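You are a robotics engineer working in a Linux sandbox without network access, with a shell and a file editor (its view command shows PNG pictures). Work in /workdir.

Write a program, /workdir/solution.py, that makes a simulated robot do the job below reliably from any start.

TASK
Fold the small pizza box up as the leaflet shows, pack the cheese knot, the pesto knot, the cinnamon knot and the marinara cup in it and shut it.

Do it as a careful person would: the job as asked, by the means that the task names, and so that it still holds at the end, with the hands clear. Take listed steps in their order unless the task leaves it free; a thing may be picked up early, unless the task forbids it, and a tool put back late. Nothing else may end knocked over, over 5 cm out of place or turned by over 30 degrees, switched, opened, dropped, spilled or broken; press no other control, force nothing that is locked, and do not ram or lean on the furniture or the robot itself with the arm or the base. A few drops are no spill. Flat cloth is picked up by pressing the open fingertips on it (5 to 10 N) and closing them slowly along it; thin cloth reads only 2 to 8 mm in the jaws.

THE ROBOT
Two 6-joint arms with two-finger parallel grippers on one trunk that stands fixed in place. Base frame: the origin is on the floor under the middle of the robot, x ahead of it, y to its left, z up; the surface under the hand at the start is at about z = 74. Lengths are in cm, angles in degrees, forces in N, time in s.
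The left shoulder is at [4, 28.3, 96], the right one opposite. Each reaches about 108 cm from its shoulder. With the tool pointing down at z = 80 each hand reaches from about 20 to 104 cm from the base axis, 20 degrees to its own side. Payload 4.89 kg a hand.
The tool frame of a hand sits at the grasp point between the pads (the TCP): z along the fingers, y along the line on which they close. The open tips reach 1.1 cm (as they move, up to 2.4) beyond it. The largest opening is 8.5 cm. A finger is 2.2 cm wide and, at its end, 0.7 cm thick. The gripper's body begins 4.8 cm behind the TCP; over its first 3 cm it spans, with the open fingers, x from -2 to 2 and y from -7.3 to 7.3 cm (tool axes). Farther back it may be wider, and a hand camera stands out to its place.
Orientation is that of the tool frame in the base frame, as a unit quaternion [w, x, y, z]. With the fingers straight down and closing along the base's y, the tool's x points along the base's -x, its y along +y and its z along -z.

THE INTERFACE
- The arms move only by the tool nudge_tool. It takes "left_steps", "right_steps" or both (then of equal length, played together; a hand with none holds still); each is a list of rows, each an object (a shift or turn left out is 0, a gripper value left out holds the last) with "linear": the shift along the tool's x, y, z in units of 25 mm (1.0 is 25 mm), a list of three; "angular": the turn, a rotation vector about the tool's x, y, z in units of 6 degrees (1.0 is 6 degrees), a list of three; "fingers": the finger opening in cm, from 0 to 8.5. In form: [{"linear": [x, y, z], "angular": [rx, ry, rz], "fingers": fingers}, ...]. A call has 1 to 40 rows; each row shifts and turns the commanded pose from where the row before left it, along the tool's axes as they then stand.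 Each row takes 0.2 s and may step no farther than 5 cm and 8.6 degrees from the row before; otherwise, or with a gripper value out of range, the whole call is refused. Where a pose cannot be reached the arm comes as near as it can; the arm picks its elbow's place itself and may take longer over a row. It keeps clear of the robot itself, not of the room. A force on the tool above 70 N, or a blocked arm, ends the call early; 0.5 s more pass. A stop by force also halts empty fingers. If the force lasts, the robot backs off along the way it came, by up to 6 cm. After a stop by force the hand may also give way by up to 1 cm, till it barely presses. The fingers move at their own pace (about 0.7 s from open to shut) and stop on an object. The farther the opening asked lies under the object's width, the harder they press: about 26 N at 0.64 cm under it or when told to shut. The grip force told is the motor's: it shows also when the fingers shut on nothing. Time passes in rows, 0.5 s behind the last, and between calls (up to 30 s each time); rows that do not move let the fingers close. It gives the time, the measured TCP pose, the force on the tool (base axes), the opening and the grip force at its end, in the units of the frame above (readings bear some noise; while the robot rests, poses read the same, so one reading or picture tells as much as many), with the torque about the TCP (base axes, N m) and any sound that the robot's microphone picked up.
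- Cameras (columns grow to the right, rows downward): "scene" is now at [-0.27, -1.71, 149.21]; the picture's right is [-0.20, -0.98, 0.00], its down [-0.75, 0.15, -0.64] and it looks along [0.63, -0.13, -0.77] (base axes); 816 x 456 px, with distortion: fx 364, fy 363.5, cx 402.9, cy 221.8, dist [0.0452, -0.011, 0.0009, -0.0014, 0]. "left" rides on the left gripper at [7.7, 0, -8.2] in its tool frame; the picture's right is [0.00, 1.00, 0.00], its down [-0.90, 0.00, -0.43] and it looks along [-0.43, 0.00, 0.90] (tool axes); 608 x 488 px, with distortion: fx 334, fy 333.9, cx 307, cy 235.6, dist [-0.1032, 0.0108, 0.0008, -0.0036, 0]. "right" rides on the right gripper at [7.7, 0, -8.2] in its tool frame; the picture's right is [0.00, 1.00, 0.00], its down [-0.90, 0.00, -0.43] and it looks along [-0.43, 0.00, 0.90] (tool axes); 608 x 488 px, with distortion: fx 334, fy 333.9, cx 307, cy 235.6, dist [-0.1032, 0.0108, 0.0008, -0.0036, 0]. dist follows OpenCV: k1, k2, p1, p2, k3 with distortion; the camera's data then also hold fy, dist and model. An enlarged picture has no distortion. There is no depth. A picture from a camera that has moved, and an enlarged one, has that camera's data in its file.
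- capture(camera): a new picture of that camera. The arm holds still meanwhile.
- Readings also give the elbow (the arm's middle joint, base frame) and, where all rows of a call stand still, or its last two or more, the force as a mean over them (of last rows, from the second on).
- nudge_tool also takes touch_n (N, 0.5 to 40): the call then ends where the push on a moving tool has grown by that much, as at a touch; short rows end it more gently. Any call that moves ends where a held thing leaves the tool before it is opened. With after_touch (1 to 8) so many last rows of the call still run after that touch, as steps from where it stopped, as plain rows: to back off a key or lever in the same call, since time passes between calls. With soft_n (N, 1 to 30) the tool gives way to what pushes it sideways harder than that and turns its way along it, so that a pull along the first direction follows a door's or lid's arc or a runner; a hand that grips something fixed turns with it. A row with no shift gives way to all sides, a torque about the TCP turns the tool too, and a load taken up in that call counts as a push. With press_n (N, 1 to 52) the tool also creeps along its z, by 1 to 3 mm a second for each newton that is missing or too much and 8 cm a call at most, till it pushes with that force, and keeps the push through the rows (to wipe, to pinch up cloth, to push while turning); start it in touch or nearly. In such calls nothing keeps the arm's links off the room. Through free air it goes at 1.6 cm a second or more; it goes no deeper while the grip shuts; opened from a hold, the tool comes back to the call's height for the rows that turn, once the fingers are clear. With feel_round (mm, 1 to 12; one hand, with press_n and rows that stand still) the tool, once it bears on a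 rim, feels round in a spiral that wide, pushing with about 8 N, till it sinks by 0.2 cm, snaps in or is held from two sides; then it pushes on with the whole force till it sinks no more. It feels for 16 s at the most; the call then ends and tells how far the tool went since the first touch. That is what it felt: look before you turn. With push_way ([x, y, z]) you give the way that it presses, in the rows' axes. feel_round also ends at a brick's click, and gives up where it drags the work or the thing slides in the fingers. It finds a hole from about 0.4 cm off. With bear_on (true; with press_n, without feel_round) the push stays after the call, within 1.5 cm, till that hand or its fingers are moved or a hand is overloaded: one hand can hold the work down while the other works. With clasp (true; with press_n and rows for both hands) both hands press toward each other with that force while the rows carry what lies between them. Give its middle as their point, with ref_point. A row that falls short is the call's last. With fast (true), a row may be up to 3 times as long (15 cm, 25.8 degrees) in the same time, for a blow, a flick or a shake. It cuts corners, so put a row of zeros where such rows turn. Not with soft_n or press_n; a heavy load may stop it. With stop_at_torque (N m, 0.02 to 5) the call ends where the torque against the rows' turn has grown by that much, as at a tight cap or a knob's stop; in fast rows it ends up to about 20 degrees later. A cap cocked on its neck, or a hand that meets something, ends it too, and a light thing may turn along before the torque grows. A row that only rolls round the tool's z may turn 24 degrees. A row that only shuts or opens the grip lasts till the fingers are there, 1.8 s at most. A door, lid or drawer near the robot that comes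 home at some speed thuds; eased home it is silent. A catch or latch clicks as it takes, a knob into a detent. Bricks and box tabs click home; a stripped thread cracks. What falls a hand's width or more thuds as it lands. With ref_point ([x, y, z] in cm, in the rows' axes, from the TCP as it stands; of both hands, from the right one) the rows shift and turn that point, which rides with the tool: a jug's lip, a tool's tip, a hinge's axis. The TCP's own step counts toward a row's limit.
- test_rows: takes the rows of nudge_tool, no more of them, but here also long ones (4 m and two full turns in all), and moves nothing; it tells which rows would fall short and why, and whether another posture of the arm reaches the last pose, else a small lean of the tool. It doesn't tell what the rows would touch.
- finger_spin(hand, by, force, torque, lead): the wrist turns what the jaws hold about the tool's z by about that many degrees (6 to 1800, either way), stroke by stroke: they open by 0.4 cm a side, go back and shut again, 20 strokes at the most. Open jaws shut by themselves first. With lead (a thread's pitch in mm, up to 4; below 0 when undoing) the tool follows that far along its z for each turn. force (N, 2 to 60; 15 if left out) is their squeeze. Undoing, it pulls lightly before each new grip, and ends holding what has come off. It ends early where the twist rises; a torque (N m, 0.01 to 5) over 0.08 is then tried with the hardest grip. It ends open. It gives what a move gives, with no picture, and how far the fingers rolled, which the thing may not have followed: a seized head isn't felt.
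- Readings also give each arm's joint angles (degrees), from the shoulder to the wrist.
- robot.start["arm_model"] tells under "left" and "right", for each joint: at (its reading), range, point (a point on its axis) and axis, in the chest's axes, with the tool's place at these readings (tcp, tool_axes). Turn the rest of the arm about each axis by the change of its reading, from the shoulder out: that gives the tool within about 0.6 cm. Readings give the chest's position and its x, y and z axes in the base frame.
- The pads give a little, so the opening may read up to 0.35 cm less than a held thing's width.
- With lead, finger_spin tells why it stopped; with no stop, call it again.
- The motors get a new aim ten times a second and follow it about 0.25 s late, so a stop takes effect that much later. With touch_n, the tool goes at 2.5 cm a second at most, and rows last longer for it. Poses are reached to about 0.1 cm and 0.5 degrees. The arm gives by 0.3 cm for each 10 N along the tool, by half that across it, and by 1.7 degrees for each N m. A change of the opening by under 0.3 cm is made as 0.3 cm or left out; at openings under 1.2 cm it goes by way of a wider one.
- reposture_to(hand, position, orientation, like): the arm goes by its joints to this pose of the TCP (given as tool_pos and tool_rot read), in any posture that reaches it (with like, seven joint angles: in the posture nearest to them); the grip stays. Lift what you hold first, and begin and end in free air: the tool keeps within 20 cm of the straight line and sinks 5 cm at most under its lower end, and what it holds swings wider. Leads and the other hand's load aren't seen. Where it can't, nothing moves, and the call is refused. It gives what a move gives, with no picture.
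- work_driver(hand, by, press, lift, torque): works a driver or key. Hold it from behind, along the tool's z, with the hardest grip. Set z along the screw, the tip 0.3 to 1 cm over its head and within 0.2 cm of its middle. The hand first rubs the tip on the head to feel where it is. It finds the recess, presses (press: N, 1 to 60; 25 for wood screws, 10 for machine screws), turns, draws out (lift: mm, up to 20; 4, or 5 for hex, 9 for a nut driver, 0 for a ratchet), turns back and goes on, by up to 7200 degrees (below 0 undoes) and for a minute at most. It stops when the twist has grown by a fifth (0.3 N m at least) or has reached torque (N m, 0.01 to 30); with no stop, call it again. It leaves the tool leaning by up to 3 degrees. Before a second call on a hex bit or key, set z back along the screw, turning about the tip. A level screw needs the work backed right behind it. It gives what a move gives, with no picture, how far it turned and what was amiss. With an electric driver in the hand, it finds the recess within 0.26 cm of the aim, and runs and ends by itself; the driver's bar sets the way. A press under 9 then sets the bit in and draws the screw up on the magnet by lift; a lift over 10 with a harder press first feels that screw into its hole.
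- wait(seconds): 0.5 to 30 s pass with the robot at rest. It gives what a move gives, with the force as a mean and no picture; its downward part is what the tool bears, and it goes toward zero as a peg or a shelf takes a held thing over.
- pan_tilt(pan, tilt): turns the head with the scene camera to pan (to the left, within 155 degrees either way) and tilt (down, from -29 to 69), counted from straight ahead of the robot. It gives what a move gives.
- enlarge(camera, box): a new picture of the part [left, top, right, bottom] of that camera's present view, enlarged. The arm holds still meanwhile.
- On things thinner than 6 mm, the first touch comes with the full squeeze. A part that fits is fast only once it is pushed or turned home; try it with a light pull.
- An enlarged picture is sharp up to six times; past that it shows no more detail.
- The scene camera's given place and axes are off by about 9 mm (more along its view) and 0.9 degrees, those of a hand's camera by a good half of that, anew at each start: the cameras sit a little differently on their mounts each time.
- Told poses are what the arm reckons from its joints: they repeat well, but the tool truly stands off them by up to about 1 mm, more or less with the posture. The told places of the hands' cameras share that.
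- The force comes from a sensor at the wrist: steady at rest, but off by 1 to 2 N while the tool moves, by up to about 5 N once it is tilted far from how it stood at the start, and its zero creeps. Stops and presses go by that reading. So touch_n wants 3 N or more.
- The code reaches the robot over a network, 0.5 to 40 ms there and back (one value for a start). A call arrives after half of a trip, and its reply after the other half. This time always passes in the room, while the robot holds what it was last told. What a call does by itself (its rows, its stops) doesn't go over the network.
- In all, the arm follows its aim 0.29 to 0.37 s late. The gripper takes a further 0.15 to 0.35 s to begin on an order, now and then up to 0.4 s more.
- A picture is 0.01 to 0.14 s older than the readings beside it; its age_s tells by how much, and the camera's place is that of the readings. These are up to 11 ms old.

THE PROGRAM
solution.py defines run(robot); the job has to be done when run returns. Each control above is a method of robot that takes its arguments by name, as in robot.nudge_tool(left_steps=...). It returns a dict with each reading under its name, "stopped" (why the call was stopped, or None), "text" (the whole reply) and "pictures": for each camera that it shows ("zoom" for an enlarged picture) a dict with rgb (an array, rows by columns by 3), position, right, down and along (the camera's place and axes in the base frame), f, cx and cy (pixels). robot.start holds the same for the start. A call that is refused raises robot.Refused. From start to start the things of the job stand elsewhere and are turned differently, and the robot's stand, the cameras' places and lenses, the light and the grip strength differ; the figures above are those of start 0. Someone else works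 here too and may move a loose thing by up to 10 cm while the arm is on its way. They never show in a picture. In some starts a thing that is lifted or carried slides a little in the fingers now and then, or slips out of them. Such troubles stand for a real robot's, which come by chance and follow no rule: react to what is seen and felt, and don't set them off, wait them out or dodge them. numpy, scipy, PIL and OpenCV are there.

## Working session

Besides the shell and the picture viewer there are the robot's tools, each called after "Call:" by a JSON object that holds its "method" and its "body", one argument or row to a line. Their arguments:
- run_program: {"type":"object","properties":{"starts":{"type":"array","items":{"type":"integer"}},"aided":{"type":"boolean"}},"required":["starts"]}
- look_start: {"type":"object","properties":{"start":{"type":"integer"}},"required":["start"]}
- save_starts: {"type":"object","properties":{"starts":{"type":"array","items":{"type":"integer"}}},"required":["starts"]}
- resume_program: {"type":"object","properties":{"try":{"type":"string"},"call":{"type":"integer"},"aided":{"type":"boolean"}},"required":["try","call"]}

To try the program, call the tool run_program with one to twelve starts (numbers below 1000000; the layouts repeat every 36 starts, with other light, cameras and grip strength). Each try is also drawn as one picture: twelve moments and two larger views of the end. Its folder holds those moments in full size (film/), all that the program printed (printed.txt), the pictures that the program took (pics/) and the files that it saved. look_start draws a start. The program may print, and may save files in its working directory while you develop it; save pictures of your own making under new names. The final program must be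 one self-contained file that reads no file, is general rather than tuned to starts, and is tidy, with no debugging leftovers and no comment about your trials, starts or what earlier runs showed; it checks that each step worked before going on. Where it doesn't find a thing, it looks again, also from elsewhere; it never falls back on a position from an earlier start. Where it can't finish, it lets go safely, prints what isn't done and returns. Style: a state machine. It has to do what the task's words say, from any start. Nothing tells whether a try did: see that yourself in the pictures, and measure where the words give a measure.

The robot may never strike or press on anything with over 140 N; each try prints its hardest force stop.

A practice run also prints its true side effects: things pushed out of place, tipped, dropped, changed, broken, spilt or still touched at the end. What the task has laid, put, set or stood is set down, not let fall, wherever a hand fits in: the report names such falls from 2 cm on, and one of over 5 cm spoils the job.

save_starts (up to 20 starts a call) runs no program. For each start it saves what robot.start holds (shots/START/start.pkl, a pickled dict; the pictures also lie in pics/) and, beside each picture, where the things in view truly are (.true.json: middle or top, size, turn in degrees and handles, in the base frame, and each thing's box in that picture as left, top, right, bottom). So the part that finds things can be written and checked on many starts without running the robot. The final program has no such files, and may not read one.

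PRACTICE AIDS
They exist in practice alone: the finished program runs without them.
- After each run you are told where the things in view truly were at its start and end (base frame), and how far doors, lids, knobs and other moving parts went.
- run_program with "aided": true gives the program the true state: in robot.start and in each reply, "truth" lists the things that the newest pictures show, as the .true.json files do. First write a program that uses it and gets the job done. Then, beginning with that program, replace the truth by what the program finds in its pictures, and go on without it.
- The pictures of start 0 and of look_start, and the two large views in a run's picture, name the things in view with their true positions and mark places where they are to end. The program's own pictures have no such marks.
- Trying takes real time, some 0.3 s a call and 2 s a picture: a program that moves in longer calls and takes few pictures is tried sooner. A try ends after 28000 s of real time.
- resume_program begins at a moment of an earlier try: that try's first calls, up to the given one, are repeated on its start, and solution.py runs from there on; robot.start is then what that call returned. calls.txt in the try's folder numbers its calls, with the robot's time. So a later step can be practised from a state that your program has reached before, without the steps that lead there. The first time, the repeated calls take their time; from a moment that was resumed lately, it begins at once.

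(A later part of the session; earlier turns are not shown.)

```bash
cd /workdir && cat src/f_move.py
```

```text
# ------------------------------------------------------------------------------------ moving

Pose = namedtuple('Pose', 'p R fingers', defaults=[None])


def shifted(pose, by):
    return pose._replace(p=pose.p + by)


def stepped(start, way, step, turn):
    """The poses of a way, with more put in between where a step would be too long."""
    poses = []
    for pose in way:
        spin = Rotation.from_matrix(start.R.T @ pose.R).as_rotvec(degrees=True)
        count = int(max(norm(pose.p - start.p) / step, norm(spin) / turn) - 1e-6) + 1
        poses += [Pose(start.p + (pose.p - start.p) * k / count,
                       start.R @ rot(unit(spin), norm(spin) * k / count), pose.fingers)
                  for k in range(1, count + 1)]
        start = pose
    return poses


def row_between(a, b):
    spin = Rotation.from_matrix(a.R.T @ b.R).as_rotvec(degrees=True)
    row = {'linear': np.round(a.R.T @ (b.p - a.p) / 2.5, 5).tolist(),
           'angular': np.round(spin / 6, 5).tolist()}
    return row if b.fingers is None else {**row, 'fingers': float(b.fingers)}


def waypoints(hand, ends):
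    """The given postures of an arm, the same lifted, and high ones all round in which it may wait."""
    arm = ARMS[hand]
    p, R, _ = arm.chain(A(ends))
    lifted, slack = arm.solve(p[:, None] + np.outer([6, 14, 24], UP), np.stack([R] * 3, 1))
    places = A([arm.base + out * heading(swing * arm.side) + up * UP for swing in range(-50, 80, 25)
                for out, up in ((36, 18), (52, 18), (42, 34))])
    waiting = arm.solve(places, A([down(180)] * len(places)))[0]
    waiting[:, 5] = np.resize(np.clip(A(ends)[:, 5], -120, 120), len(places))
    return np.concatenate([ends, lifted[slack > 0.5], waiting])


class Routes:
    """Free ways for both arms, moved one at a time along straight lines of their joint angles."""
    WIDE = 2.5

    def __init__(self, room, box, ends, openings):
        self.room, self.box, self.openings = room, box, openings
        self.postures = [waypoints(hand, ends[hand]) for hand in HANDS]
        self.shapes = [ARMS[hand].balls(q, openings[hand]) for hand, q in zip(HANDS, self.postures)]
        self.efforts = [(abs(q[:, None] - q) * (1.3, 1.3, 1, 1, 1, 0.8)).max(-1) for q in self.postures]
        left, right = map(self.clearance, self.shapes)
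        self.gaps = np.minimum(np.minimum.outer(left, right), ball_gap(self.shapes[0][:, None], self.shapes[1]) - 1)
        self.leg = lru_cache(None)(self.leg)

    def clearance(self, balls):
        return np.min([self.room.clearance(balls), (self.box.distance(balls) - RADII).min(-1),
                       balls[:, 0, 2] - TABLE - 6], 0)

    def leg(self, arm, a, b):
        a, b = self.postures[arm][[a, b]]
        path = np.linspace(a, b, 2 + int(abs(b - a).max() / 2.5))
        balls = ARMS[HANDS[arm]].balls(path, self.openings[HANDS[arm]])
        return path, balls, self.clearance(balls), abs(path - a)[:, :5].max(1) * 0.1

    def is_free(self, arm, before, after):
        """Whether one arm's move keeps wide of everything, but for its ends."""
        _, balls, clearance, along = self.leg(arm, before[arm], after[arm])
        least = np.minimum(np.minimum(self.gaps[before] + along, self.gaps[after] + along[::-1]) - 0.4, self.WIDE)
        return (clearance > least).all() and (ball_gap(balls, self.shapes[1 - arm][before[1 - arm]]) - 1 > least).all()

    def search(self, wanted):
        """The cheapest moves, as (hand, joint angles), from the first postures to a wanted pair."""
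        wanted = np.argwhere(wanted & (self.gaps > min(-0.5, self.gaps[0, 0])))
        if not len(wanted):
            return None
        usable = self.gaps >= min(self.WIDE, self.gaps[0, 0], self.gaps[tuple(wanted.T)].max()) - 0.4
        left = np.min([np.add.outer(self.efforts[0][i], self.efforts[1][j]) for i, j in wanted], 0)
        queue, came = [(0, 0, (0, 0), None, 0)], {}
        for _ in range(2500):
            if not queue:
                break
            _, cost, pair, before, arm = heapq.heappop(queue)
            if pair in came or (before and not self.is_free(arm, before, pair)):
                continue
            came[pair] = before, arm
            if left[pair] == 0:
                moves = []
                while came[pair][0]:
                    (before, arm), after = came[pair], pair
                    moves.insert(0, (HANDS[arm], self.leg(arm, before[arm], after[arm])[0]))
                    pair = before
                return moves
            for arm in (0, 1):
                for k, effort in enumerate(self.efforts[arm][pair[arm]] + 8):
                    after = (pair[0], k) if arm else (k, pair[1])
                    if usable[after] and after not in came:
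                        heapq.heappush(queue, (cost + effort + 1.3 * left[after], cost + effort, after, pair, arm))
        return None


class Motion:
    """Moves the arms, keeping them clear of the room, the box and each other."""

    def __init__(self, robot):
        self.robot, self.reading = robot, robot.start
        self.aim = {hand: self.pose(hand) for hand in HANDS}
        self.room, self.box = Room(), Box()

    def read(self, hand, what):
        return A(self.reading[f'{hand}_{what}'], float)

    def pose(self, hand):
        turn = Rotation.from_quat(np.roll(self.read(hand, 'tool_rot'), -1))
        return Pose(self.read(hand, 'tool_pos'), turn.as_matrix())

    def tip(self, hand):
        """Where the closed fingertips are, in the box frame."""
        pose = self.pose(hand)
        return self.box.local(pose.p + pose.R[:, 2] * TIP)

    def joints(self, hand):
        return ARMS[hand].solve(*self.pose(hand)[:2])[0]

    def shape(self, hand):
        return ARMS[hand].balls(self.joints(hand), self.read(hand, 'opening'))

    def at(self, tip, R, fingers=None):
        """The pose that puts the closed fingertips at a point of the box frame."""
        R = self.box.axes @ R
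        return Pose(self.box.world(tip) - R[:, 2] * TIP, R, fingers)

    def settle(self, *hands):
        self.aim.update({hand: self.pose(hand) for hand in hands})

    def go_together(self, ways, step=3.0, turn=6.0, rest=0, **options):
        """Move hands through their poses, then rest for some rows. Tells if a touch ended it."""
        paths = {hand: stepped(self.aim[hand], way, step, turn) for hand, way in ways.items()}
        count = max(map(len, paths.values())) + rest
        paths = {hand: [self.aim[hand]] + path + [path[-1]._replace(fingers=None)] * (count - len(path))
                 for hand, path in paths.items()}
        for first in range(0, count, 40):
            self.reading = self.robot.nudge_tool(**options, **{
                f'{hand}_steps': list(map(row_between, path[first:first + 40], path[first + 1:]))
                for hand, path in paths.items()})
            self.aim.update({hand: path[min(first + 40, count)]._replace(fingers=None)
                             for hand, path in paths.items()})
            stop = self.reading['stopped'] or ''
            if 'out of reach' in self.reading['text']:
                short = max(norm(self.pose(hand).p - self.aim[hand].p) for hand in ways)
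                self.settle(*ways)
                if short > 1 and not stop:
                    raise Trouble('an arm fell short of its pose')
            if stop:
                self.settle(*ways)
                if 'left the tool' in stop:
                    done = first + int(re.search(r'row (\d+)', stop)[1])
                    return self.go_together({hand: path[min(done + 1, count):] for hand, path in paths.items()},
                                            step, turn, **options)
                if 'touch_n' in options and 'changed by' in stop:
                    return True
                raise Trouble(stop)
        if 'press_n' in options:
            self.settle(*ways)
        return False

    def go(self, hand, way, **options):
        return self.go_together({hand: way}, **options)

    def stay(self, hand, fingers=None, rest=3, **options):
        """Stand still for some rows, perhaps setting the fingers."""
        self.go(hand, [self.aim[hand]._replace(fingers=fingers)], rest=rest, **options)

    def feel_along(self, hand, way, **options):
        """Move through free air with care; a touch that is met twice at one place is an obstacle."""
        met = np.inf
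        while self.go(hand, way, touch_n=6, **options):
            if norm(self.aim[hand].p - met) < 0.7:
                raise Trouble('something is in the way of the fingers')
            met, way = self.aim[hand].p, way[-1:]

    def land(self, hand, pose):
        """Come down until the fingers touch, which has to be near the pose."""
        self.feel_along(hand, [shifted(pose, 1.2 * UP)])
        if not self.go(hand, [shifted(pose, -1.2 * UP)], step=0.3, touch_n=4):
            raise Trouble('the fingers found nothing to press on')

    def pressing(self, hand, force):
        """The options of a move that pushes straight down; the arm gives more across the tool."""
        below = -self.aim[hand].R[2]
        way = unit(below * (1.5, 1.5, 1))
        return {'press_n': float(force * way @ below), 'push_way': way.tolist()}

    def rise(self, hand, height=HOVER):
        """Draw a hand back along its axis until its fingertips are so high, or as far as it can go."""
        self.settle(hand)
        load = self.read(hand, 'force')[2]
        if load > 5:
            self.go(hand, [shifted(self.aim[hand], UP * (load / 25 + 0.6))], step=0.8, rest=1)
            self.settle(hand)
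        p, R, _ = self.aim[hand]
        way = [Pose(p + R[:, 2] / R[2, 2] * lift, R) for lift in np.arange(0.5, height - self.tip(hand)[2] + 0.5, 0.5)]
        way = [pose for pose in way if ARMS[hand].solve(pose.p, R)[1] > 0.2]
        if way:
            self.go(hand, [way[0], way[-1]], rest=1)
            self.settle(hand)

    def travel(self, goals, sweep=None, sight=None):
        """Bring one hand or both to their poses through free air.

        A second arm without a goal keeps off the shapes in `sweep` and out of the balls of `sight`.
        """
        self.settle(*HANDS)
        ends = {hand: [self.joints(hand)] for hand in HANDS}
        openings = {hand: self.read(hand, 'opening') for hand in HANDS}
        for hand, pose in goals.items():
            ends[hand].append(ARMS[hand].solve(pose.p, pose.R)[0])
            openings[hand] = pose.fingers
        routes, wanted = Routes(self.room, self.box, ends, openings), []
        for hand, shapes, others in zip(HANDS, routes.shapes, routes.shapes[::-1]):
            if hand in goals:
                wanted.append(np.arange(len(shapes)) == 1)
                continue
            fine = ball_gap(shapes[:, None], others[1:2] if sweep is None else np.r_[others[1:2], sweep]).min(1) > 4
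            if sight is not None:
                fine &= (norm(shapes[:, :, None] - sight[:, :3]) > RADII[:, None] + sight[:, 3]).all((1, 2))
            wanted.append(fine)
        moves = routes.search(np.outer(*wanted))
        if moves is None:
            raise Blocked('there is no free way for the arms')
        for hand, legs in groupby(moves, lambda move: move[0]):
            self.follow(hand, np.concatenate([path for _, path in legs]), goals[hand].fingers if hand in goals else None)

    def follow(self, hand, path, fingers):
        p, R, _ = ARMS[hand].chain(path)
        effort = np.maximum(norm(np.diff(p, axis=0)) / 4.4, A(list(map(angle_between, R, R[1:]))) / 7.8)
        effort = np.r_[0, np.cumsum(effort + 1e-6)]
        marks = np.linspace(0, effort[-1], 2 + int(effort[-1]))[1:]
        p, R, _ = ARMS[hand].chain(np.stack([np.interp(marks, effort, joint) for joint in path.T], -1))
        self.go(hand, [Pose(*pose, fingers) for pose in zip(p, R)], step=4.9, turn=8.5, rest=1)
        self.settle(hand)


class Sight(Motion):
    """Takes the hand cameras to where they see, and keeps the picture of the box up to date."""
    CAMERA, GAZE = A([7.7, 0, -8.2]), A([-0.3, 0, 0.954])

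    def __init__(self, robot):
        super().__init__(robot)
        self.cameras = {hand: Camera() for hand in HANDS}
        self.locked = ()

    def picture(self, hand):
        picture = self.robot.capture(camera=hand)['pictures'][hand]
        return View(picture, self.cameras[hand], zip(self.shape(OTHER[hand]), RADII + 0.5))

    def view_of(self, focus, distance, yaws, hands=HANDS):
        """The view, if there is one, from above a point, at the earliest of the yaws that suits."""
        options = []
        for hand in hands:
            arm, now = ARMS[hand], self.joints(hand)
            for rank, yaw in enumerate(yaws):
                for lean in (0, 12, 24, 36):
                    R = rot(heading(azimuth(arm.base - focus) + 90), lean) @ down(yaw, 17.5, yaw + 180)
                    for more in (0, 5, 10):
                        p = focus - R @ (self.GAZE * (distance + more) + self.CAMERA)
                        q, slack = arm.solve(p, R)
                        balls = arm.balls(q, 8.5)
                        if min(slack, self.room.clearance(balls), (self.box.distance(balls) - RADII).min()) > 1.5:
                            cost = 25 * rank + 12 * (lean + more) + abs(q - now).max() + 2 * norm(p - arm.base)
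                            options.append((cost, hand, Pose(p, R, 8.5)))
                            break
        for _, hand, pose in sorted(options, key=lambda option: option[0])[:8]:
            eye = pose.p + pose.R @ self.CAMERA
            with suppress(Blocked):
                self.travel({hand: pose}, sight=np.linspace([*eye, 4], [*focus, 22], 6))
                return [self.picture(hand)]
        return []

    def slack_folds(self):
        """The folds that spring, with how far they may be off."""
        return {name: 3 for name, fold in self.box.folds.items() if abs(fold) > 5 and name not in self.locked}

    def locate(self, *hands):
        """Correct the box's pose from where the cameras are now."""
        box, share, _ = fit_box([self.picture(hand) for hand in hands], self.box, self.slack_folds())
        if share < 0.45 or norm((box.pose - self.box.pose) * (1, 1, 0.3)) > 1.5:
            raise Trouble('the box is not where it was')
        self.box = self.box.at(box.pose)

    def inspect(self, names=(), focus=(0, 7)):
        """Look at the box from above; find its pose anew, and how far the named panels are folded."""
        views = []
        for turns, distance in (((0, 180, 30, 210, -30, 150, 60, 240, -60, 120), 38), ((90, 270, 60, 240), 46)):
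            views += self.view_of(self.box.world([*focus, 0]), distance, self.box.pose[2] + A(turns))
            box = measure_box(views, self.box, names, self.slack_folds()) if views else None
            if box is not None:
                self.box = box
                return views
        raise Trouble('the box is not to be seen')
```

```bash
cd /workdir && cat src/g_job.py
```

```text
# ----------------------------------------------------------------------------------- the job

REST = {**dict.fromkeys(SIDES, 90), **dict.fromkeys(EARS + WINGS, 93), 'flap': 68}
LID = ('back wall', 'lid')


class Job(Sight):
    """The state machine: each state is a method that acts, checks and returns the next state."""
    TRIES, TROUBLES, SLIDES = 4, 14, 25

    def __init__(self, robot):
        super().__init__(robot)
        self.places, self.views, self.done, self.tries = {}, [], set(), Counter()
        self.groups, self.task = make_tasks(self.places), None
        self.skills = {**dict.fromkeys(SIDES + WINGS + ('flap',), self.fold_panel),
                       **dict.fromkeys(EARS, self.fold_ear), **dict.fromkeys(THINGS, self.pack),
                       'front wall': self.crease_front, 'inner wall': self.roll_front,
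                       'lift': self.lift_lid, 'raise': self.raise_lid,
                       'shut': self.shut}

    def run(self):
        state = self.find_blank
        while state:
            try:
                state = state()
            except (Trouble, self.robot.Refused) as trouble:
                print(f'{state.__name__.replace("_", " ")}: {trouble}')
                self.tries['trouble'] += 1
                state = (None if state == self.give_up else
                         self.give_up if self.tries['trouble'] > self.TROUBLES else self.recover)

    # ------------------------------------------------------------------------------- surveying

    def find_blank(self):
        """Look the table over for the flat blank, then set both cameras right by it."""
        self.room, self.box, self.views = Room(), Box(), []
        under = {hand: self.aim[hand].p * (1, 1, 0) + TABLE * UP for hand in HANDS}
        for ahead, aside in ((-8, 0), (25, 0), (-5, 35), (25, 35)):
            for hand in HANDS:
                self.views += self.view_of(under[hand] + (ahead, aside * ARMS[hand].side, 0), 52, [180], [hand])
            box, score = search_box(self.views, Box()) if ahead > 0 and self.views else (None, 0)
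            if score > 0.45:
                break
        else:
            raise Trouble('the blank is not to be seen')
        close = []
        for hand in HANDS:
            for y, turns in ((-3, (0, 30, -30)), (7, (90, 270, 60, 240)), (18, (180, 150, 210))):
                close += self.view_of(box.world([0, y, 0]), 42, box.pose[2] + A(turns), [hand])
        learn_colours(close, box)
        self.views += close
        self.box, share, _ = fit_box(self.views, box, slide=(3, 5), calibrate=True, reaches=(20, 14, 8, 5, 3, 3))
        if share < 0.7:
            raise Trouble('the blank does not show plainly')
        return self.find_tray

    def find_tray(self):
        """Look closer at whatever may be the knots and the cup, then chart the table."""
        found = [find_things(view) for view in self.views]
        hints = [knot[0] for knots, _ in found for knot in knots] + [cup for _, cups in found for cup in cups]
        while hints:
            crowd = max(([hint for hint in hints if norm(hint - middle) < 13] for middle in hints), key=len)
            focus = A([*np.mean(crowd, 0), TABLE])
            for yaws in ((180, 150, 210), (90, 270, 120, 240)):
                for view in self.view_of(focus, 39, yaws):
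                    self.places.update(name_things(*find_things(view)) or {})
                    if self.places:
                        self.room.chart(self.views + [view], self.box, tray_under(self.places))
                        return self.choose
            hints = [hint for hint in hints if norm(hint - focus[:2]) > 13]
        raise Trouble('the knots and the cup are not to be seen')

    # -------------------------------------------------------------------------------- deciding

    def pending(self):
        """The groups of steps that are still to do."""
        groups = [[task for task in group if task.name not in self.done] for group in self.groups]
        return [group for group in groups if group]

    def choose(self):
        """Take up a next step that can be done where the box lies, or have the box moved."""
        if not self.pending():
            return None
        self.places.update({name: self.box.world([*slot, 0])[:2] for name, slot in zip(THINGS, SLOTS)
                            if name in self.done})
        group = self.pending()[0]
        margins = [task.margin(self.room, self.box) for task in group]
        if max(margins) < 0.4:
            return self.slide_box
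        self.task = group[np.argmax(margins)]
        if self.tries[self.task.name] >= self.TRIES:
            return self.give_up
        return self.skills[self.task.name]

    def judge(self, worked):
        """Note how the present step came out."""
        self.tries[self.task.name] += 1
        if worked:
            self.done.add(self.task.name)
        return self.choose

    def let_go(self):
        """Open the fingers a little and lift both hands, the one that presses harder last."""
        for hand in sorted(HANDS, key=lambda hand: self.read(hand, 'force')[2]):
            self.settle(hand)
            if self.read(hand, 'opening') > 0.15 and self.tip(hand)[2] < 25:
                self.stay(hand, min(8.5, self.read(hand, 'opening') + 2))
            self.rise(hand)

    def recover(self):
        self.let_go()
        if not self.places:
            return self.find_blank
        name = self.task.name if self.task else None
        self.inspect(FRONT if name in FRONT and not self.locked else (name,) if name in REST else
                     LID if name in ('lift', 'raise', 'shut') else ())
        return self.choose

    def give_up(self):
        print('Not done:', ', '.join(task.name for group in self.pending() for task in group))
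        self.let_go()

    def slide_box(self):
        """Slide the box towards a pose where the next steps can be done, as far as one grip goes."""
        self.tries['slide'] += 1
        if self.tries['slide'] > self.SLIDES:
            return self.give_up
        groups = self.pending()
        demands = [lambda box: max(task.margin(self.room, box) for task in groups[0])]
        demands += [partial(task.margin, self.room) for group in groups for task in group]
        pinching = max(self.box.folds[name] for name in SIDES) > 70
        path = Moves(self.room, self.box, pinching).best(self.box, demands)
        if path is None:
            raise Trouble('there is no place for the next step')
        hand, p, R = plan_slide(self.room, self.box, path)
        if hand is None:
            raise Trouble('no hand reaches the box')
        before, fingers = self.box, 3 * pinching
        over = p - 10 * R[..., 2]
        sweep = ARMS[hand].balls(ARMS[hand].solve(np.r_[p, over], np.r_[R, R])[0], 3)
        self.travel({hand: Pose(over[0], R[0], fingers)}, sweep=sweep)
        self.locate(hand)
        grip = Pose(self.box.world(before.local(p[0])), self.box.axes @ before.axes.T @ R[0])
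        if pinching:
            self.feel_along(hand, [shifted(grip, -5 * grip.R[:, 2]), grip])
            self.stay(hand, 0)
            self.go(hand, list(map(Pose, p[1:], R[1:])), step=1.5, turn=3, rest=1)
        else:
            self.land(hand, grip)
            self.stay(hand, **self.pressing(hand, 11))
            self.go(hand, [shifted(self.aim[hand], each - p[0]) for each in p[1:]], step=1.2, rest=1,
                    **self.pressing(hand, 11))
        self.box = self.box.at(path[len(p) - 1])
        self.stay(hand, fingers)
        self.rise(hand)
        self.inspect()
        return self.choose

    # --------------------------------------------------------------------------------- folding

    def take_stance(self, force, fingers=0):
        """Bring both hands over their places and have one of them hold the box down."""
        _, worker, way, hold = self.task.stance(self.room, self.box)
        self.travel({worker: self.at(*way[0], fingers), OTHER[worker]: self.at(*hold[1], 0)})
        self.locate(*HANDS)
        self.land(OTHER[worker], self.at(*hold[0]))
        self.stay(OTHER[worker], rest=6, bear_on=True, **self.pressing(OTHER[worker], force))
        self.locate(worker)
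        return worker, way

    def stand_off(self, worker):
        self.rise(worker)
        self.rise(OTHER[worker])

    def peel(self, hand, R, crease, out, reach, force, lift, curl=()):
        """Lift the edge of a panel off the table by friction, until a fingertip can get under it."""
        def at(out_by, height):
            return self.at(crease + out * (out_by + 1.1) + UP * height, R)

        def resistance():
            return (self.read(hand, 'force') - unloaded) @ self.box.axes @ out

        self.feel_along(hand, [at(reach + 0.9, 9), at(reach + 0.9, 0.6)])
        self.stay(hand, rest=2)
        unloaded = self.read(hand, 'force')
        heights = np.cumsum(np.minimum(0.08 * 1.18 ** np.arange(40), 0.45))
        heights = heights[heights < reach * sin(lift)]
        for wanted, low in ((force, 0.03), (1.1 * force, -0.02), (1.2 * force, -0.07)):
            self.settle(hand)
            self.go(hand, [at(reach + 0.5, low)], step=0.4)
            push = wanted / 24
            for _ in range(5):
                self.go(hand, [at(reach - push, low)], step=0.4, rest=2)
                if resistance() > 0.93 * wanted:
                    break
                push += min((wanted - resistance()) / 18, 0.6)
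            else:
                raise Trouble('the edge is not felt where it should be')
            shift = (self.tip(hand) - crease) @ out - 1.1 - reach
            self.box, push = self.box.at(self.box.pose + self.box.axes @ out * shift), push + shift
            self.go(hand, [at(np.sqrt(reach ** 2 - height ** 2) - push, height) for height in heights], step=1)
            lifted = resistance() > 2.5
            if lifted and curl:
                self.go(hand, [at(*curl)], step=0.3, rest=3)
            self.go(hand, [at(reach + 0.8, self.tip(hand)[2]), at(reach + 0.8, 0.2)], step=1.5)
            if lifted:
                return
        raise Trouble('the edge slips off the fingers')

    def overfold(self):
        """How far to bend the present panel so that it springs back to where it should rest."""
        name = self.task.name
        short = REST[name] - self.box.folds[name] if self.box.folds[name] > 40 else 0
        return OVERFOLD[name] + np.clip(short / 0.62, 0, 6 + 20 * (name == 'flap'))

    def judge_fold(self, focus):
        name = self.task.name
        self.box = self.box.folded({name: REST[name]})
        self.inspect((name,), focus)
        return self.judge(self.box.folds[name] > REST[name] - 7 - 3 * self.tries[name])

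    def fold_panel(self):
        """Fold up a side, a wing or the flap, past upright so that it stays standing."""
        name, top = self.task.name, self.overfold()
        panel, reach = BLANK[name], width(name)
        hand, way = self.take_stance(48)
        R, out, along = way[0][1], heading(panel.out), heading(panel.out + 90)
        crease = panel.hinge * (1, 1, 0)
        if self.box.folds[name] < 12:
            self.peel(hand, R, crease, out, reach, 26, 38)
        else:
            self.feel_along(hand, [self.at(way[1][0] + UP, R)])
        self.go(hand, [self.at(crease + out * (reach + by) + 0.12 * UP, R) for by in (1.8, 0.4)], step=1)
        path = [self.at(tip, R) for tip in over_path(name, top, (way[-1][0] - crease) @ along)]
        self.go(hand, path, step=1, rest=20)
        self.go(hand, path[:-14:-3] + [shifted(path[-13], self.box.axes @ (2 * out + UP))], step=1.5)
        self.stand_off(hand)
        self.box = self.box.folded({ear: -35 for ear in EARS if BLANK[ear].parent == name})
        return self.judge_fold((0, 0) if name in SIDES else (0, 22))

    def fold_ear(self):
        """Sweep an ear round its crease, past square so that it stays turned in."""
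        name, top = self.task.name, self.overfold()
        hand, ((_, R), *_) = self.take_stance(20)
        path = [self.at(tip, R) for tip in ear_path(name, R, top)]
        self.feel_along(hand, [shifted(path[0], 6 * UP), path[0]])
        self.go(hand, path, step=2, rest=14)
        self.go(hand, path[:6:-2], step=2)
        self.go(hand, [self.at(tip, R) for tip in side_push(name, R)[:3]], step=1.2, rest=3)
        self.go(hand, [self.at(side_push(name, R)[3], R)])
        self.stand_off(hand)
        return self.judge_fold((0, 0))

    def crease_front(self):
        """Push the front wall upright and bend its inner wall over; both spring part of the way back."""
        hand, ((_, R), *_, (_, last)) = self.take_stance(35)
        if self.box.corners('inner wall')[:, 2].max() > TABLE + 1.3:
            self.feel_along(hand, [self.at((0, -22, 9), R), self.at((0, -22, 0.5), R)])
        else:
            self.peel(hand, R, A([0, -9.65, 0]), -Y, 10.5, 13, 20, curl=(7.7, 4.5))
        path = [self.at(*pose) for pose in front_path(R, angle_between(R, last))]
        self.go(hand, path, step=1.3, rest=8)
        self.go(hand, [self.at(tip, last) for tip in ((0, -7, 6), (0, -12, 7), (0, -16, 10))], step=1.2)
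        self.stand_off(hand)
        self.box = self.box.folded(CREASED)
        self.inspect(FRONT, (0, 0))
        return self.judge(self.box.folds['wall top'] + self.box.folds['inner wall'] > 45)

    def roll_front(self):
        """Stand the front wall up, roll its inner wall over the ears and press the tabs home."""
        hand, way = self.take_stance(20, fingers=4.5)
        R = way[-2][1]

        def astride(y, z, opening, tilt=0):
            return self.at((0, y, z) - rot(X, tilt)[:, 1] * opening / 2, rot(X, tilt) @ R, opening)

        self.feel_along(hand, [astride(-18, 9, 4.5, 20), astride(-18, 3.8, 4.5, 20)])
        self.go(hand, [astride(y, z, 4.5, 20) for y, z in ((-13.5, 3.8), (-10.5, 5.3), (-9, 5.7), (-5.8, 5.5))],
                step=0.6)
        self.go(hand, [astride(-5.9, 4.6, 5.2)], turn=3)
        self.go(hand, [astride(-5.9, 4.3, 5.2)], step=0.5)
        for y, z, opening in ((-5.9, 4.0, 4.2), (-6.2, 3.0, 3.7), (-7.0, 2.6, 2.9)):
            self.go(hand, [astride(y, z, opening)], rest=2)
        for lean, y, z, squeeze in ((8, -7.0, 2.3, 0), (16, -6.9, 1.8, 0), (24, -6.9, 1.3, 0), (30, -7.0, 1.05, 0),
                                    (30, -7.7, 1.05, 0.7), (30, -8.4, 1.05, 0.7), (30, -9.3, 1.05, 0.7)):
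            tip, tilt, opening = wall_pinch(lean, y, z)
            self.go(hand, [self.at(tip, tilt @ R, max(0, opening - squeeze))], turn=3, rest=4 if squeeze else 2)
        self.stay(hand, 5)
        self.go(hand, [self.at((0, -9.15, 6.5), R)], step=1)
        self.box = self.box.folded(dict.fromkeys(FRONT, 90))
        self.rise(hand)
        self.stay(hand, 0)
        self.locate(hand)
        self.go(hand, [self.at((0, -9.15, 6.5), R)])
        self.go(hand, [self.at((0, -9.15, 4.1), R)], step=0.5, rest=2)
        self.go(hand, [self.at((0, -9.25, 6.5), R)])
        self.stay(hand, 3)
        self.feel_along(hand, [self.at((0, -9.25, 3), R)])
        self.stay(hand, 0, rest=4)
        thickness = self.read(hand, 'opening')
        self.stay(hand, 3)
        self.stand_off(hand)
        locked = 0.6 < thickness < 1.4
        if locked:
            self.box, self.locked = self.box.folded(WALLED), tuple(WALLED)
        self.inspect(() if locked else FRONT, (0, 0))
        return self.judge(locked)

    def swing(self):
        """How far the lid's edge stands up from the table, as an angle about the back wall's foot."""
        _, y, z = lid_point(*(self.box.folds[name] for name in LID))
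        return azimuth((y - 9.65, z))

    def lift_lid(self):
        """Lift the lid by its flap so that its creases give and it stays off the table."""
        hand, way = self.take_stance(20, fingers=4.5)
        yaw, (tip, R) = azimuth(way[0][1][:, 0]), way[1]
        self.feel_along(hand, [self.at(tip + (0, 0.7, 6), R), self.at(tip + (0, 0.7, 0), R)])
        self.go(hand, [self.at(tip, R, 0)], rest=4)
        path = [self.at(*flap_grip(swing, yaw)) for swing in range(5, 70, 5)]
        self.go(hand, path, rest=3)
        self.go(hand, path[:3:-1])
        self.stay(hand, 4)
        self.go(hand, [shifted(path[4], -5 * path[4].R[:, 2])])
        self.box = self.box.folded({'back wall': 15, 'lid': 5})
        self.stand_off(hand)
        self.inspect(LID, (0, 16))
        return self.judge(self.swing() > 6)

    def swing_up(self, hand):
        """Get a fingertip under the lid's edge and swing the lid upright."""
        self.feel_along(hand, [self.at(BEHIND_LID + 14 * UP, down(90)), self.at(BEHIND_LID, down(90))])
        self.go(hand, [self.at(lid_arc(swing), down(90)) for swing in (9, 14, 20, 26, 32, 40, 50, 60, 70, 80, 90)],
                step=1.5)

    def raise_lid(self):
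        """Stand the back wall up against the ears; the lid then leans back, open."""
        hand, _ = self.take_stance(20)
        self.swing_up(hand)
        self.go(hand, [self.at((0, y, z), BACK_PUSH) for y, z in ((13.9, 18), (13.4, 10), (12.6, 6), (10.6, 4.5))],
                step=1.5, rest=5)
        self.go(hand, [self.at((0, y, z), BACK_PUSH) for y, z in ((14, 5), (24, 12), (28, 26))], step=2)
        self.box = self.box.folded({'back wall': 30, 'lid': 5})
        self.stand_off(hand)
        self.inspect(LID, (0, 12))
        return self.judge(self.swing() > 12)

    def shut(self):
        """Swing the lid over, tuck its flap in behind the front wall and press it home."""
        hand, _ = self.take_stance(10)
        tucker = OTHER[hand]

        def push(*swings):
            return [self.at(*lid_push(swing)) for swing in swings]

        def tuck(y, z):
            return self.at(A([0, y, z]) + 1.1 * TUCK[:, 0], TUCK)

        self.swing_up(hand)
        self.go(hand, push(100, 110, 120, 128), step=1)
        self.go(tucker, [tuck(-8.6, 7.5), tuck(-12.3, 8)], rest=1)
        self.settle(tucker)
        self.go(hand, push(135, 140, 145, 150, 155, 160, 164), step=1)
        self.go(tucker, [tuck(-7.6, 8)], step=0.7, rest=1)
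        self.go_together({hand: push(166, 168, 170, 172),
                          tucker: [tuck(-7.6 - 0.15 * k, 8 - 0.38 * k) for k in (1, 2, 3, 4)]})
        self.go(tucker, [tuck(-11, 7), tuck(-16, 14)])
        self.go(hand, push(180, 185), step=0.4, rest=4, touch_n=25)
        self.go(hand, push(165), step=0.5)
        self.box = self.box.folded({'back wall': 90, 'lid': 90, 'flap': 90})
        self.rise(hand, 20)
        self.rise(tucker, 20)
        self.inspect(LID, (0, 0))
        return self.judge(self.swing() > 160)

    # --------------------------------------------------------------------------------- packing

    def spot(self, view):
        """Note where a view shows the things to be; tells if the one to pack is among them."""
        knots, cups = find_things(view)
        sought = self.task.name
        names, middles = (THINGS[3:], cups) if sought == THINGS[3] else (THINGS[:3], [knot[0] for knot in knots])
        if middles:
            gaps = norm(A([self.places[name] for name in names])[:, None] - A(middles))
            for row, column in zip(*linear_sum_assignment(np.minimum(gaps, 30) ** 2)):
                if names[row] == sought and gaps[row, column] < 25:
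                    self.places[sought] = middles[column]
                    return True
        return False

    def seek(self):
        """Look for the thing to pack from above its last place."""
        focus = A([*self.places[self.task.name], TABLE])
        for yaws, distance in (((180, 150, 210, 120, 240), 32), ((90, 270, 60, 300), 42), ((0, 30, 330), 42)):
            if any(map(self.spot, self.view_of(focus, distance, yaws))):
                return
        raise Trouble(f'the {self.task.name} is not to be seen')

    def floor_under(self, place):
        """The height of what a thing stands on: the box's base, the tray or the table."""
        point = A([*place, TABLE])
        return CARD if abs(self.box.local(point)).max() < 9 else 0.4 * (self.room.lookup(point)[2] < -1)

    def close_softly(self, hand):
        """Narrow the fingers bit by bit, each time from wider open, until they just hold."""
        for opening in np.arange(5.2, 3.3, -0.15):
            pose = self.aim[hand]
            self.go(hand, [pose._replace(fingers=fingers) for fingers in (opening + 0.5, opening)], rest=3)
            if self.read(hand, 'grasp_force') > 2.2:
                return
        raise Trouble('there is nothing between the fingers')

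    def carries(self, hand):
        """Whether the thing is still between the fingers, by their force or else by a look."""
        if self.read(hand, 'grasp_force') > 0.8:
            return True
        view, pose = self.picture(hand), self.pose(hand)
        points = pose.p + A([(x, y, 0.8) for x in (0, 1) for y in (-1, 0, 1)]) @ pose.R.T
        return doughy(view.read(view.colour, view.project(points))[:, :2] - view.camera.table).mean() > 0.5

    def carry(self, hand, path):
        """Take the held thing along a path and lower it at the end; tells if it got there."""
        for first in [0, *range(1, len(path) - 1, 8)]:
            leg = path[first:min(first + 8, len(path) - 1)] if first else path[:1]
            self.go(hand, leg, step=2, rest=2)
            if not self.carries(hand):
                self.places[self.task.name] = leg[len(leg) // 2].p[:2]
                return False
        if self.go(hand, [shifted(path[-1], 1.5 * UP)], step=1, touch_n=6) and self.tip(hand)[2] > 3:
            raise Trouble('the thing meets something on its way down')
        self.go(hand, path[-1:], step=0.4, rest=1, touch_n=5)
        self.places[self.task.name] = path[-1].p[:2]
        return True

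    def pack(self):
        """Take the next thing gently, carry it low into the box and set it down in its slot."""
        name, slot = self.task.name, self.task.slot
        _, hand, first, then = self.task.reach(self.room, self.box)
        expected, target = self.places[name], self.box.world([*slot, CARD + 2.7])
        line = np.r_[np.linspace([*expected, TABLE + 9], target, 6), [target + HOVER * UP]]
        sweep = ARMS[hand].solve(line, A([down(yaw) for yaw in [*np.linspace(first, then, 6), then]]))[0]
        self.travel({hand: Pose(A([*expected, TABLE + 13]), down(first), 7)}, sweep=ARMS[hand].balls(sweep, 7))
        if not self.spot(self.picture(hand)):
            self.seek()
            return self.choose
        place = self.places[name]
        if norm(place - expected) > 1.5:
            return self.choose
        grip = Pose(A([*place, TABLE + self.floor_under(place) + 2.65]), down(first))
        self.feel_along(hand, [shifted(grip, 7 * UP), grip])
        self.close_softly(hand)
        path = carry_path(self.box, place, target[:2]) + 2.65 * UP
        path = list(map(Pose, path, map(down, np.linspace(first, then, len(path)))))
        try:
            self.carry(hand, path + [Pose(target, down(then))])
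        except Trouble:
            reached = norm(A([pose.p for pose in path]) - self.pose(hand).p).argmin()
            self.carry(hand, path[reached::-1] + [grip])
        self.stay(hand, self.read(hand, 'opening') + 1.3)
        self.rise(hand)
        if not any(map(self.spot, self.inspect(focus=(0, 0)))):
            self.seek()
        return self.judge(norm(self.box.local(A([*self.places[name], TABLE]))[:2] - slot) < 1.5)


def run(robot):
    Job(robot).run()
```

```bash
cd /workdir && cat dev/z_dev.py dev/mk.py dev/ld.py dev/mock.py dev/br.py dev/lg.sh dev/sh.sh dev/ed.py; ls runs | tail -30
```

```text
# ======================================================= development hook (not in the final program)
import pickle, time, base64, zlib, builtins, traceback
np.set_printoptions(precision=2, suppress=True, linewidth=200)
_log = open('log.txt', 'w')
def L(*a): _log.write(' '.join(str(x) for x in a) + '\n'); _log.flush()
def print(*a): L('!!', *a)
def short(n): return ''.join(w[0] for w in n.split()).upper() if ' ' in n else n.upper()
class Spy:
    def __init__(s, robot):
        s.r, s.start, s.Refused, s.n, s.T, s.clock, s.lastmove = robot, robot.start, robot.Refused, 0, {}, 0, 0
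        s.take(robot.start)
    def take(s, r):
        s.seen = set()
        for t in r.get('truth') or []:
            n = t['name'].replace('small pizza box ', '').replace('lid wing', 'wing').replace('lid flap', 'flap')
            s.T[n] = t; s.seen.add(n)
        if 'clock' in r: s.clock, s.lastmove = r['clock'], s.n
        return r
    def __getattr__(s, name):
        def call(**k):
            s.n += 1; r = s.take(getattr(s.r, name)(**k))
            if name != 'capture':
                extra = [l[:150] for l in r['text'].split('\n') if not l.startswith(('left_', 'right_', 'chest', 'head pan', 'clock', 'left joints', 'right joints', 'stops so far'))]
                J = s.job
                for h in HANDS:
                    if h + '_steps' in k:
                        L(f"  [{s.n}] t={s.clock} {h[0]} n{len(k[h+'_steps'])} tip {J.box.local(A(r[h+'_tool_pos'])+Rotation.from_quat(np.roll(r[h+'_tool_rot'],-1)).as_matrix()[:,2]*TIP)} F {A(r[h+'_force'])@J.box.axes} op {r[h+'_opening']} gf {r[h+'_grasp_force']}", *extra, '|', s.state())
            return r
        return call
    def box(s):
        if 'small pizza box' not in s.T: return None
        b = s.T['small pizza box']
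        return Box([*b['centre'][:2], b['yaw']], {n: s.T[n]['now'] for n in BLANK if n in s.T and 'now' in s.T[n]})
    def state(s):
        b = s.box()
        if b is None: return ''
        return f"{b.pose} " + ' '.join(f"{short(n)}={b.folds[n]:.0f}" for n in BLANK if n in s.seen and abs(b.folds[n]) > 1.5)
DATA = []
def compare(self, tag, names=()):
    t = self.robot.box()
    if t is None: L(f' ~ {tag}', self.box.pose, ' '.join(f"{short(n)} {self.box.folds[n]:.0f}" for n in names)); return
    L(f' ~ [{self.robot.n}] {tag} err', np.r_[t.local(self.box.origin)[:2], wrap(self.box.pose[2] - t.pose[2])], ' '.join(f"{short(n)} {self.box.folds[n]:.0f}/{t.folds[n]:.0f}" for n in names))
def cheat(self, names):
    t = self.robot.box()
    if OVERRIDE and t is not None:
        self.box = self.box.folded({n: t.folds[n] for n in BLANK if n not in self.locked})
        if OVERRIDE > 1 or norm((self.box.pose - t.pose)[:2]) > 0.7: self.box = self.box.at(t.pose)
_picture, _locate, _inspect, _choose, _judge = Sight.picture, Sight.locate, Sight.inspect, Job.choose, Job.judge
def picture(self, hand):
    v = _picture(self, hand); t = self.robot.box()
    DATA.append(dict(n=self.robot.n, hand=hand, other=self.shape(OTHER[hand]), tag=getattr(self, 'tag', None), task=self.task and self.task.name, prior=(self.box.pose, self.box.folds), locked=self.locked,
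                     truth=t and (t.pose, t.folds), seen=set(self.robot.seen), things={n: self.robot.T[n]['centre'] for n in THINGS if n in self.robot.T}, camera=dict(vars(self.cameras[hand]))))
    return v
def looked(original, tag):
    def wrapper(self, *a, **k):
        names = (a[0] if a else ()) if tag == 'inspect' else ()
        self.tag = (tag, names, self.robot.n); out = []
        try:
            out = original(self, *a, **k)
        except Trouble as e:
            L(' ~ FAILED', tag, e)
            if not OVERRIDE or 'free way' in str(e) or 'short' in str(e): raise
            self.box = self.box.at(self.robot.box().pose)
        finally:
            self.tag = None
        compare(self, tag, names); cheat(self, names)
        return out
    return wrapper
def choose(self):
    if self.views: self.views = []; compare(self, 'survey'); L(' things', {short(n): p - self.robot.T[n]['centre'][:2] if n in self.robot.T else p for n, p in self.places.items()})
    state = dict(maps=np.round(self.room.maps * 4).clip(-127, 127).astype(np.int8), box=(self.box.pose, self.box.folds), cameras={h: vars(c) for h, c in self.cameras.items()}, places=self.places, done=self.done, locked=self.locked, reading={k: v for k, v in self.reading.items() if k.startswith(('left_', 'right_'))})
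    pickle.dump(state, open(f'state{self.robot.lastmove}.pkl', 'wb')); pickle.dump(DATA, open('looks.pkl', 'wb'))
    t0 = time.time(); nxt = _choose(self)
    if nxt: L(f'== [{self.robot.lastmove}] t={self.robot.clock} {nxt.__name__} {self.task.name if nxt.__name__ not in ("slide_box", "give_up") else ""} box {self.box.pose}')
    if nxt and STOP and (STOP in self.done or self.tries['trouble'] > 2): return None
    return nxt
def judge(self, worked):
    L(' ~ judge', self.task.name, 'ok' if worked else 'NOT OK'); return _judge(self, worked)
Sight.picture, Sight.locate, Sight.inspect, Job.choose, Job.judge = picture, looked(_locate, 'locate'), looked(_inspect, 'inspect'), choose, judge
def run(robot):
    spy = Spy(robot); job = spy.job = Job(spy); t0 = time.process_time()
    if RESUME:
        s = pickle.loads(zlib.decompress(base64.b64decode(RESUME)))
        job.room.maps = s['maps'].astype(np.float32) / 4; job.box = Box(*s['box']); job.places.update(s['places']); job.done, job.locked = s['done'], s['locked']
        for h in HANDS: vars(job.cameras[h]).update(s['cameras'][h])
        job.find_blank = job.choose
    try:
        job.run()
    except Exception:
        L(traceback.format_exc()); raise
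    finally:
        pickle.dump(DATA, open('looks.pkl', 'wb')); L(f'== END t={spy.clock} calls {spy.n} cpu {time.process_time() - t0:.0f}', spy.state())
#!/usr/bin/env python3
# usage: mk.py [final] [o=1] [stop=name] [resume=runs/040_start0/state123.pkl]
import sys,glob,base64,zlib,py_compile
a=dict(x.split('=',1) if '=' in x else (x,1) for x in sys.argv[1:])
s=''.join(open(f).read() for f in sorted(glob.glob('/workdir/src/[a-y]_*.py')))
if 'final' not in a:
    r=base64.b64encode(zlib.compress(open(a['resume'],'rb').read(),9)).decode() if 'resume' in a else ''
    s+=f"\n\nOVERRIDE={a.get('o',0)}\nSTOP={a.get('stop')!r}\nRESUME={r!r}\n"+open('/workdir/dev/z_dev.py').read()+(open(a['extra']).read() if 'extra' in a else '')
open('/workdir/solution.py','w').write(s); py_compile.compile('/workdir/solution.py',doraise=True); print('ok',len(s))
import glob,pickle,json,time,sys,os
from PIL import Image
for f in sorted(glob.glob('/workdir/src/[a-y]_*.py')): exec(compile(open(f).read(),f,'exec'))
np.set_printoptions(precision=2,suppress=True,linewidth=200)
def truth(s):
    T={}
    for c in ['scene','left','right']:
        for t in json.load(open(f'/workdir/shots/{s}/pics/000_{c}.true.json'))['things']: T[t['name']]=t
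    return T
def start(s): return pickle.load(open(f'/workdir/shots/{s}/start.pkl','rb'))
def tpose(T): b=T['small pizza box']; return A([*b['centre'][:2],b['yaw']])
def overlay(rgb,view,box,k=2):
    im=cv2.resize(rgb,None,fx=k,fy=k,interpolation=cv2.INTER_CUBIC); e=Edges(box,view)
    for p,r in zip(e.pixels,e.rim): cv2.circle(im,(int(round((p[0]+.5)*k-.5)),int(round((p[1]+.5)*k-.5))),1,(255,0,0) if r else (0,0,255),-1)
    return im
def sheet(tiles,n,name='m'):
    tiles=list(tiles); tiles+=[tiles[0]*0]*(-len(tiles)%n)
    Image.fromarray(np.vstack([np.hstack(tiles[i:i+n]) for i in range(0,len(tiles),n)])).save(f'/workdir/pics/{name}.png')
def looks(run):
    d=glob.glob(f'/workdir/runs/{run}*')[0]; D=pickle.load(open(d+'/looks.pkl','rb'))
    P=[p for p in sorted(glob.glob(d+'/pics/*_left.png')+glob.glob(d+'/pics/*_right.png'),key=lambda p:int(os.path.basename(p).split('_')[0])) if not os.path.basename(p).startswith('000')][-len(D):]
    assert len(P)==len(D),(len(P),len(D))
    for e,p in zip(D,P):
        assert p.endswith(e['hand']+'.png'); e['file']=p; e['run']=os.path.basename(d)
    return D
def picture(e):
    j=json.load(open(e['file'][:-3]+'json')); j=j.get('camera',j) if isinstance(j.get('camera'),dict) else j
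    j['rgb']=A(Image.open(e['file']).convert('RGB')); return j
def view(e,cam=None):
    if cam is None: cam=Camera(); vars(cam).update(e['camera'])
    p=picture(e); v=View(p,cam,zip(e['other'],RADII+0.5)); v.rgb=p['rgb']; return v
def label(im,t):
    im=np.ascontiguousarray(im); cv2.putText(im,t,(4,16),cv2.FONT_HERSHEY_SIMPLEX,0.55,(0,0,0),3); cv2.putText(im,t,(4,16),cv2.FONT_HERSHEY_SIMPLEX,0.55,(255,255,0),1); return im
def job_at(run,k):
    """A Job in the state saved at call k, with the arms where calls.txt / log say"""
    s=pickle.load(open(f'/workdir/runs/{run}/state{k}.pkl','rb'))
    class R: start=s.get('reading') or {h+'_'+w:v for h in HANDS for w,v in (('tool_pos',[50,20*ARMS[h].side,110]),('tool_rot',[0,0,1,0]),('opening',8.5))}
    job=Job(R); job.room.maps=s['maps'].astype(np.float32)/4; job.box=Box(*s['box']); job.places.update(s['places']); job.done,job.locked=s['done'],s['locked']
    return job
def room_picture(job,k=2):
    m=job.room.maps; im=np.zeros(GRID_SIZE+(3,),np.uint8); im[m[...,0]>0]=150; im[m[...,1]<=0]=(200,60,60); im[m[...,2]<=0]=(60,60,200); im[footprint(job.box)]=(200,170,100)
    im=cv2.resize(im,None,fx=k,fy=k,interpolation=cv2.INTER_NEAREST)
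    for h,c in zip(HANDS,((0,255,0),(255,255,0))):
        for b,r in zip(job.shape(h),RADII): cv2.circle(im,[int(v) for v in ((b[:2]-GRID_LOW)/CELL*k)[::-1]],int(r/CELL*k),c,1)
    return np.ascontiguousarray(im[::-1,::-1])
exec(open('/workdir/dev/ld.py').read())
class Refused(Exception): pass
class Robot:
    Refused=Refused
    def __init__(s,st):
        s.p={h:A(st[h+'_tool_pos'],float) for h in HANDS}; s.R={h:down(180) for h in HANDS}; s.op={h:8.5 for h in HANDS}; s.t=0; s.n=0; s.F={h:np.zeros(3) for h in HANDS}; s.gf=0; s.mingap=9; s.start=s.reply()
    def reply(s,stop=None):
        r={'stopped':stop,'text':''}
        for h in HANDS: r.update({h+'_tool_pos':s.p[h],h+'_tool_rot':np.roll(Rotation.from_matrix(s.R[h]).as_quat(),1),h+'_opening':s.op[h],h+'_force':s.F[h],h+'_grasp_force':3})
        return r
    def nudge_tool(s,**k):
        s.n+=1; n=0
        for h in HANDS:
            rows=k.get(h+'_steps',[]); assert len(rows)<=40; n=max(n,len(rows)); p0=s.p[h]
            for r in rows:
                d=A(r['linear'])*2.5; w=A(r['angular'])*6; assert norm(d)<=5 and norm(w)<=8.6,(d,w)
                s.p[h]=s.p[h]+s.R[h]@d; s.R[h]=s.R[h]@Rotation.from_rotvec(w,degrees=True).as_matrix(); s.op[h]=r.get('fingers',s.op[h]); assert 0<=s.op[h]<=8.5
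                q,sl=ARMS[h].solve(s.p[h],s.R[h]); o=OTHER[h]
                g=ball_gap(ARMS[h].balls(q,s.op[h]),ARMS[o].balls(ARMS[o].solve(s.p[o],s.R[o])[0],s.op[o]))
                if sl<0 or g<0: print('   BAD',s.job.task and s.job.task.name,h,'slack %.1f gap %.1f'%(sl,g),s.job.tip(h),[f.name for f in __import__('traceback').extract_stack()][-7:-1])
            if rows and k.get('touch_n')==4: s.p[h]=s.p[h]+1.2*UP; s.t+=2; return s.reply('changed by')
            if rows and s.job.task and s.job.task.name in list(BLANK)+['front']:
                nm=s.job.task.name; s.F[h]=s.job.box.axes@heading(BLANK[nm].out if nm in BLANK else -90)*(26 if nm in BLANK else 13)*(s.job.tip(h)[2]<6 and norm(s.p[h]-p0)>.2 and not k.get("touch_n"))
            if rows and s.op[h]==0 and s.job.task and s.job.task.name=='front' and s.job.tip(h)[2]==3: s.op[h]=1
        s.t+=.5+.2*n*(2.5 if 'touch_n' in k else 1)
        return s.reply()
def inspect(self,names=(),focus=(0,7)):
    v=self.view_of(self.box.world([*focus,0]),38,self.box.pose[2]+A((0,180,30,210,-30,150,60,240,-60,120)))
    if not v: print('   no view')
    return v
def spot(self,view): return True
Sight.picture=lambda s,h:1; Sight.locate=lambda s,*h:None; Sight.inspect=inspect; Job.spot=spot
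_c=Job.choose
def choose(self):
    t0=time.time(); n=_c(self)
    if n: self.log.append(f"{'SLIDE' if n.__name__=='slide_box' else ''.join(w[0] for w in self.task.name.split())}@{self.robot.t:.0f}")
    return n
Job.choose=choose
def judge(self,w): self.done.add(self.task.name); self.locked=(); self.box=self.box.folded(WALLED) if self.task.name=='front' else self.box; return self.choose
Job.judge=judge
_t=Motion.travel
def travel(self,goals,**k):
    try: return _t(self,goals,**k)
    except Trouble:
        pickle.dump((goals,k,self.reading,self.box.pose,self.box.folds,self.room.maps),open('/tmp/fail.pkl','wb')); print('   no way',self.task and self.task.name,list(k)); raise
Motion.travel=travel
def rooms(pat):
    for d in sorted(glob.glob('/workdir/runs/%s*'%pat)):
        if os.path.exists(d+'/room.pkl'): yield d,pickle.load(open(d+'/room.pkl','rb'))[:3]
        elif glob.glob(d+'/state*.pkl'):
            s=pickle.load(open(min(glob.glob(d+'/state*.pkl'),key=lambda p:int(p.split('state')[1][:-4])),'rb')); yield d,(s['maps'].astype(np.float32)/4,s['box'][0],s['places'])
def one(item):
    path,(maps,pose,things)=item; st=start(0)
    for h in HANDS: st[h+'_tool_pos'][2]=115
    R=Robot(st); J=R.job=Job(R); J.room.maps=maps; J.box=Box(pose); J.places.update(things); J.find_blank=J.choose; J.log=[]; t0=time.time()
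    J.run(); print(path[14:],*J.log,'calls',R.n,'cpu %.0f'%(time.time()-t0),flush=True)
import multiprocessing as mp
with mp.Pool(int(os.environ.get('J',os.cpu_count()))) as P: P.map(one,[r for p in sys.argv[1:] for r in rooms(p)],1)
#!/usr/bin/env python3
# brief: one line per run
import sys,glob,re,os
for d in sorted(sum([glob.glob('/workdir/runs/'+a) or glob.glob('/workdir/runs/'+a+'*') for a in sys.argv[1:]],[])):
    out=[]
    for l in open(d+'/log.txt'):
        m=re.match(r'== \[(\d+)\] t=\S+ (\w+) (.*?) ?box',l)
        if m: out.append(('/' if m[2]=='slide_box' else 'GIVEUP' if m[2]=='give_up' else ''.join(w[0] for w in m[3].split()) if ' ' in m[3] else m[3])+'@'+m[1])
        elif l.startswith('!!'): out.append('<'+l[3:].strip()[:70]+'>')
        elif 'FAILED' in l: out.append('<F '+l[10:17].strip()+'>')
        elif 'NOT OK' in l: out.append('X')
        elif 'Error' in l or l.startswith('== END'): out.append(l.strip()[:150])
    print(os.path.basename(d),*out)
#!/bin/bash
# summary of logs: lg.sh 041 [pattern] [width]; exact folder name wins over a prefix
ds=/workdir/runs/$1; [ -d $ds ] || ds=$(ls -d /workdir/runs/$1*)
for d in $ds; do echo "#### $(basename $d)"; grep -E "${2:-^==|^!!|^ ~|^ things|Error|^Traceback|File}" $d/log.txt | sed -E 's/ +/ /g; s/\[ /[/g' | cut -c1-${3:-170}; done
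#!/bin/bash
# sh.sh RUN FROM TO [width]: calls of a log
awk -v a=$2 -v b=$3 '{ if (match($0,/\[[0-9]+\]/)) { n=substr($0,RSTART+1,RLENGTH-2)+0 }; if (n>=a && n<=b) print }' /workdir/runs/$1/log.txt | sed -E 's/ +/ /g; s/\[ /[/g; s/ \]/]/g; s/stopped in row ([0-9]+) \([a-z]+ hand\): the force on the tool changed[^|]*/TOUCH\1 /; s/stopped in row ([0-9]+) \(([a-z]+) hand\): the force on the tool passed[^|]*/LIMIT\1\2 /; s/ op 0.0 gf [0-9.]+//; s/ t=[0-9.]+//; s/([0-9]\.[0-9])[0-9]+( [-0-9. ]+\] *(op|\||TOU|LIM))/\1\2/g' | sed -E "s/ (${5:-XXX})=-?[0-9]+//g" | cut -c1-${4:-170}
def sub(f,a,b):
    f='/workdir/src/'+f; s=open(f).read(); assert s.count(a)==1,(f,s.count(a),a); open(f,'w').write(s.replace(a,b))
def between(f,a,b,new):
    f='/workdir/src/'+f; s=open(f).read(); i=s.index(a); j=s.index(b,i+1) if b else len(s); open(f,'w').write(s[:i]+new+s[j:])
038_start2
038_start23
038_start25
038_start29
038_start3
038_start31
039_start0
039_start12
039_start2
039_start29
039_start30
039_start4
039_start7
040_start0
040_start12
040_start2
040_start29
040_start30
040_start4
041_start30
042_start13
042_start30
043_start30
044_start0
044_start13
044_start2
044_start29
044_start30
044_start4
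045_start29
```

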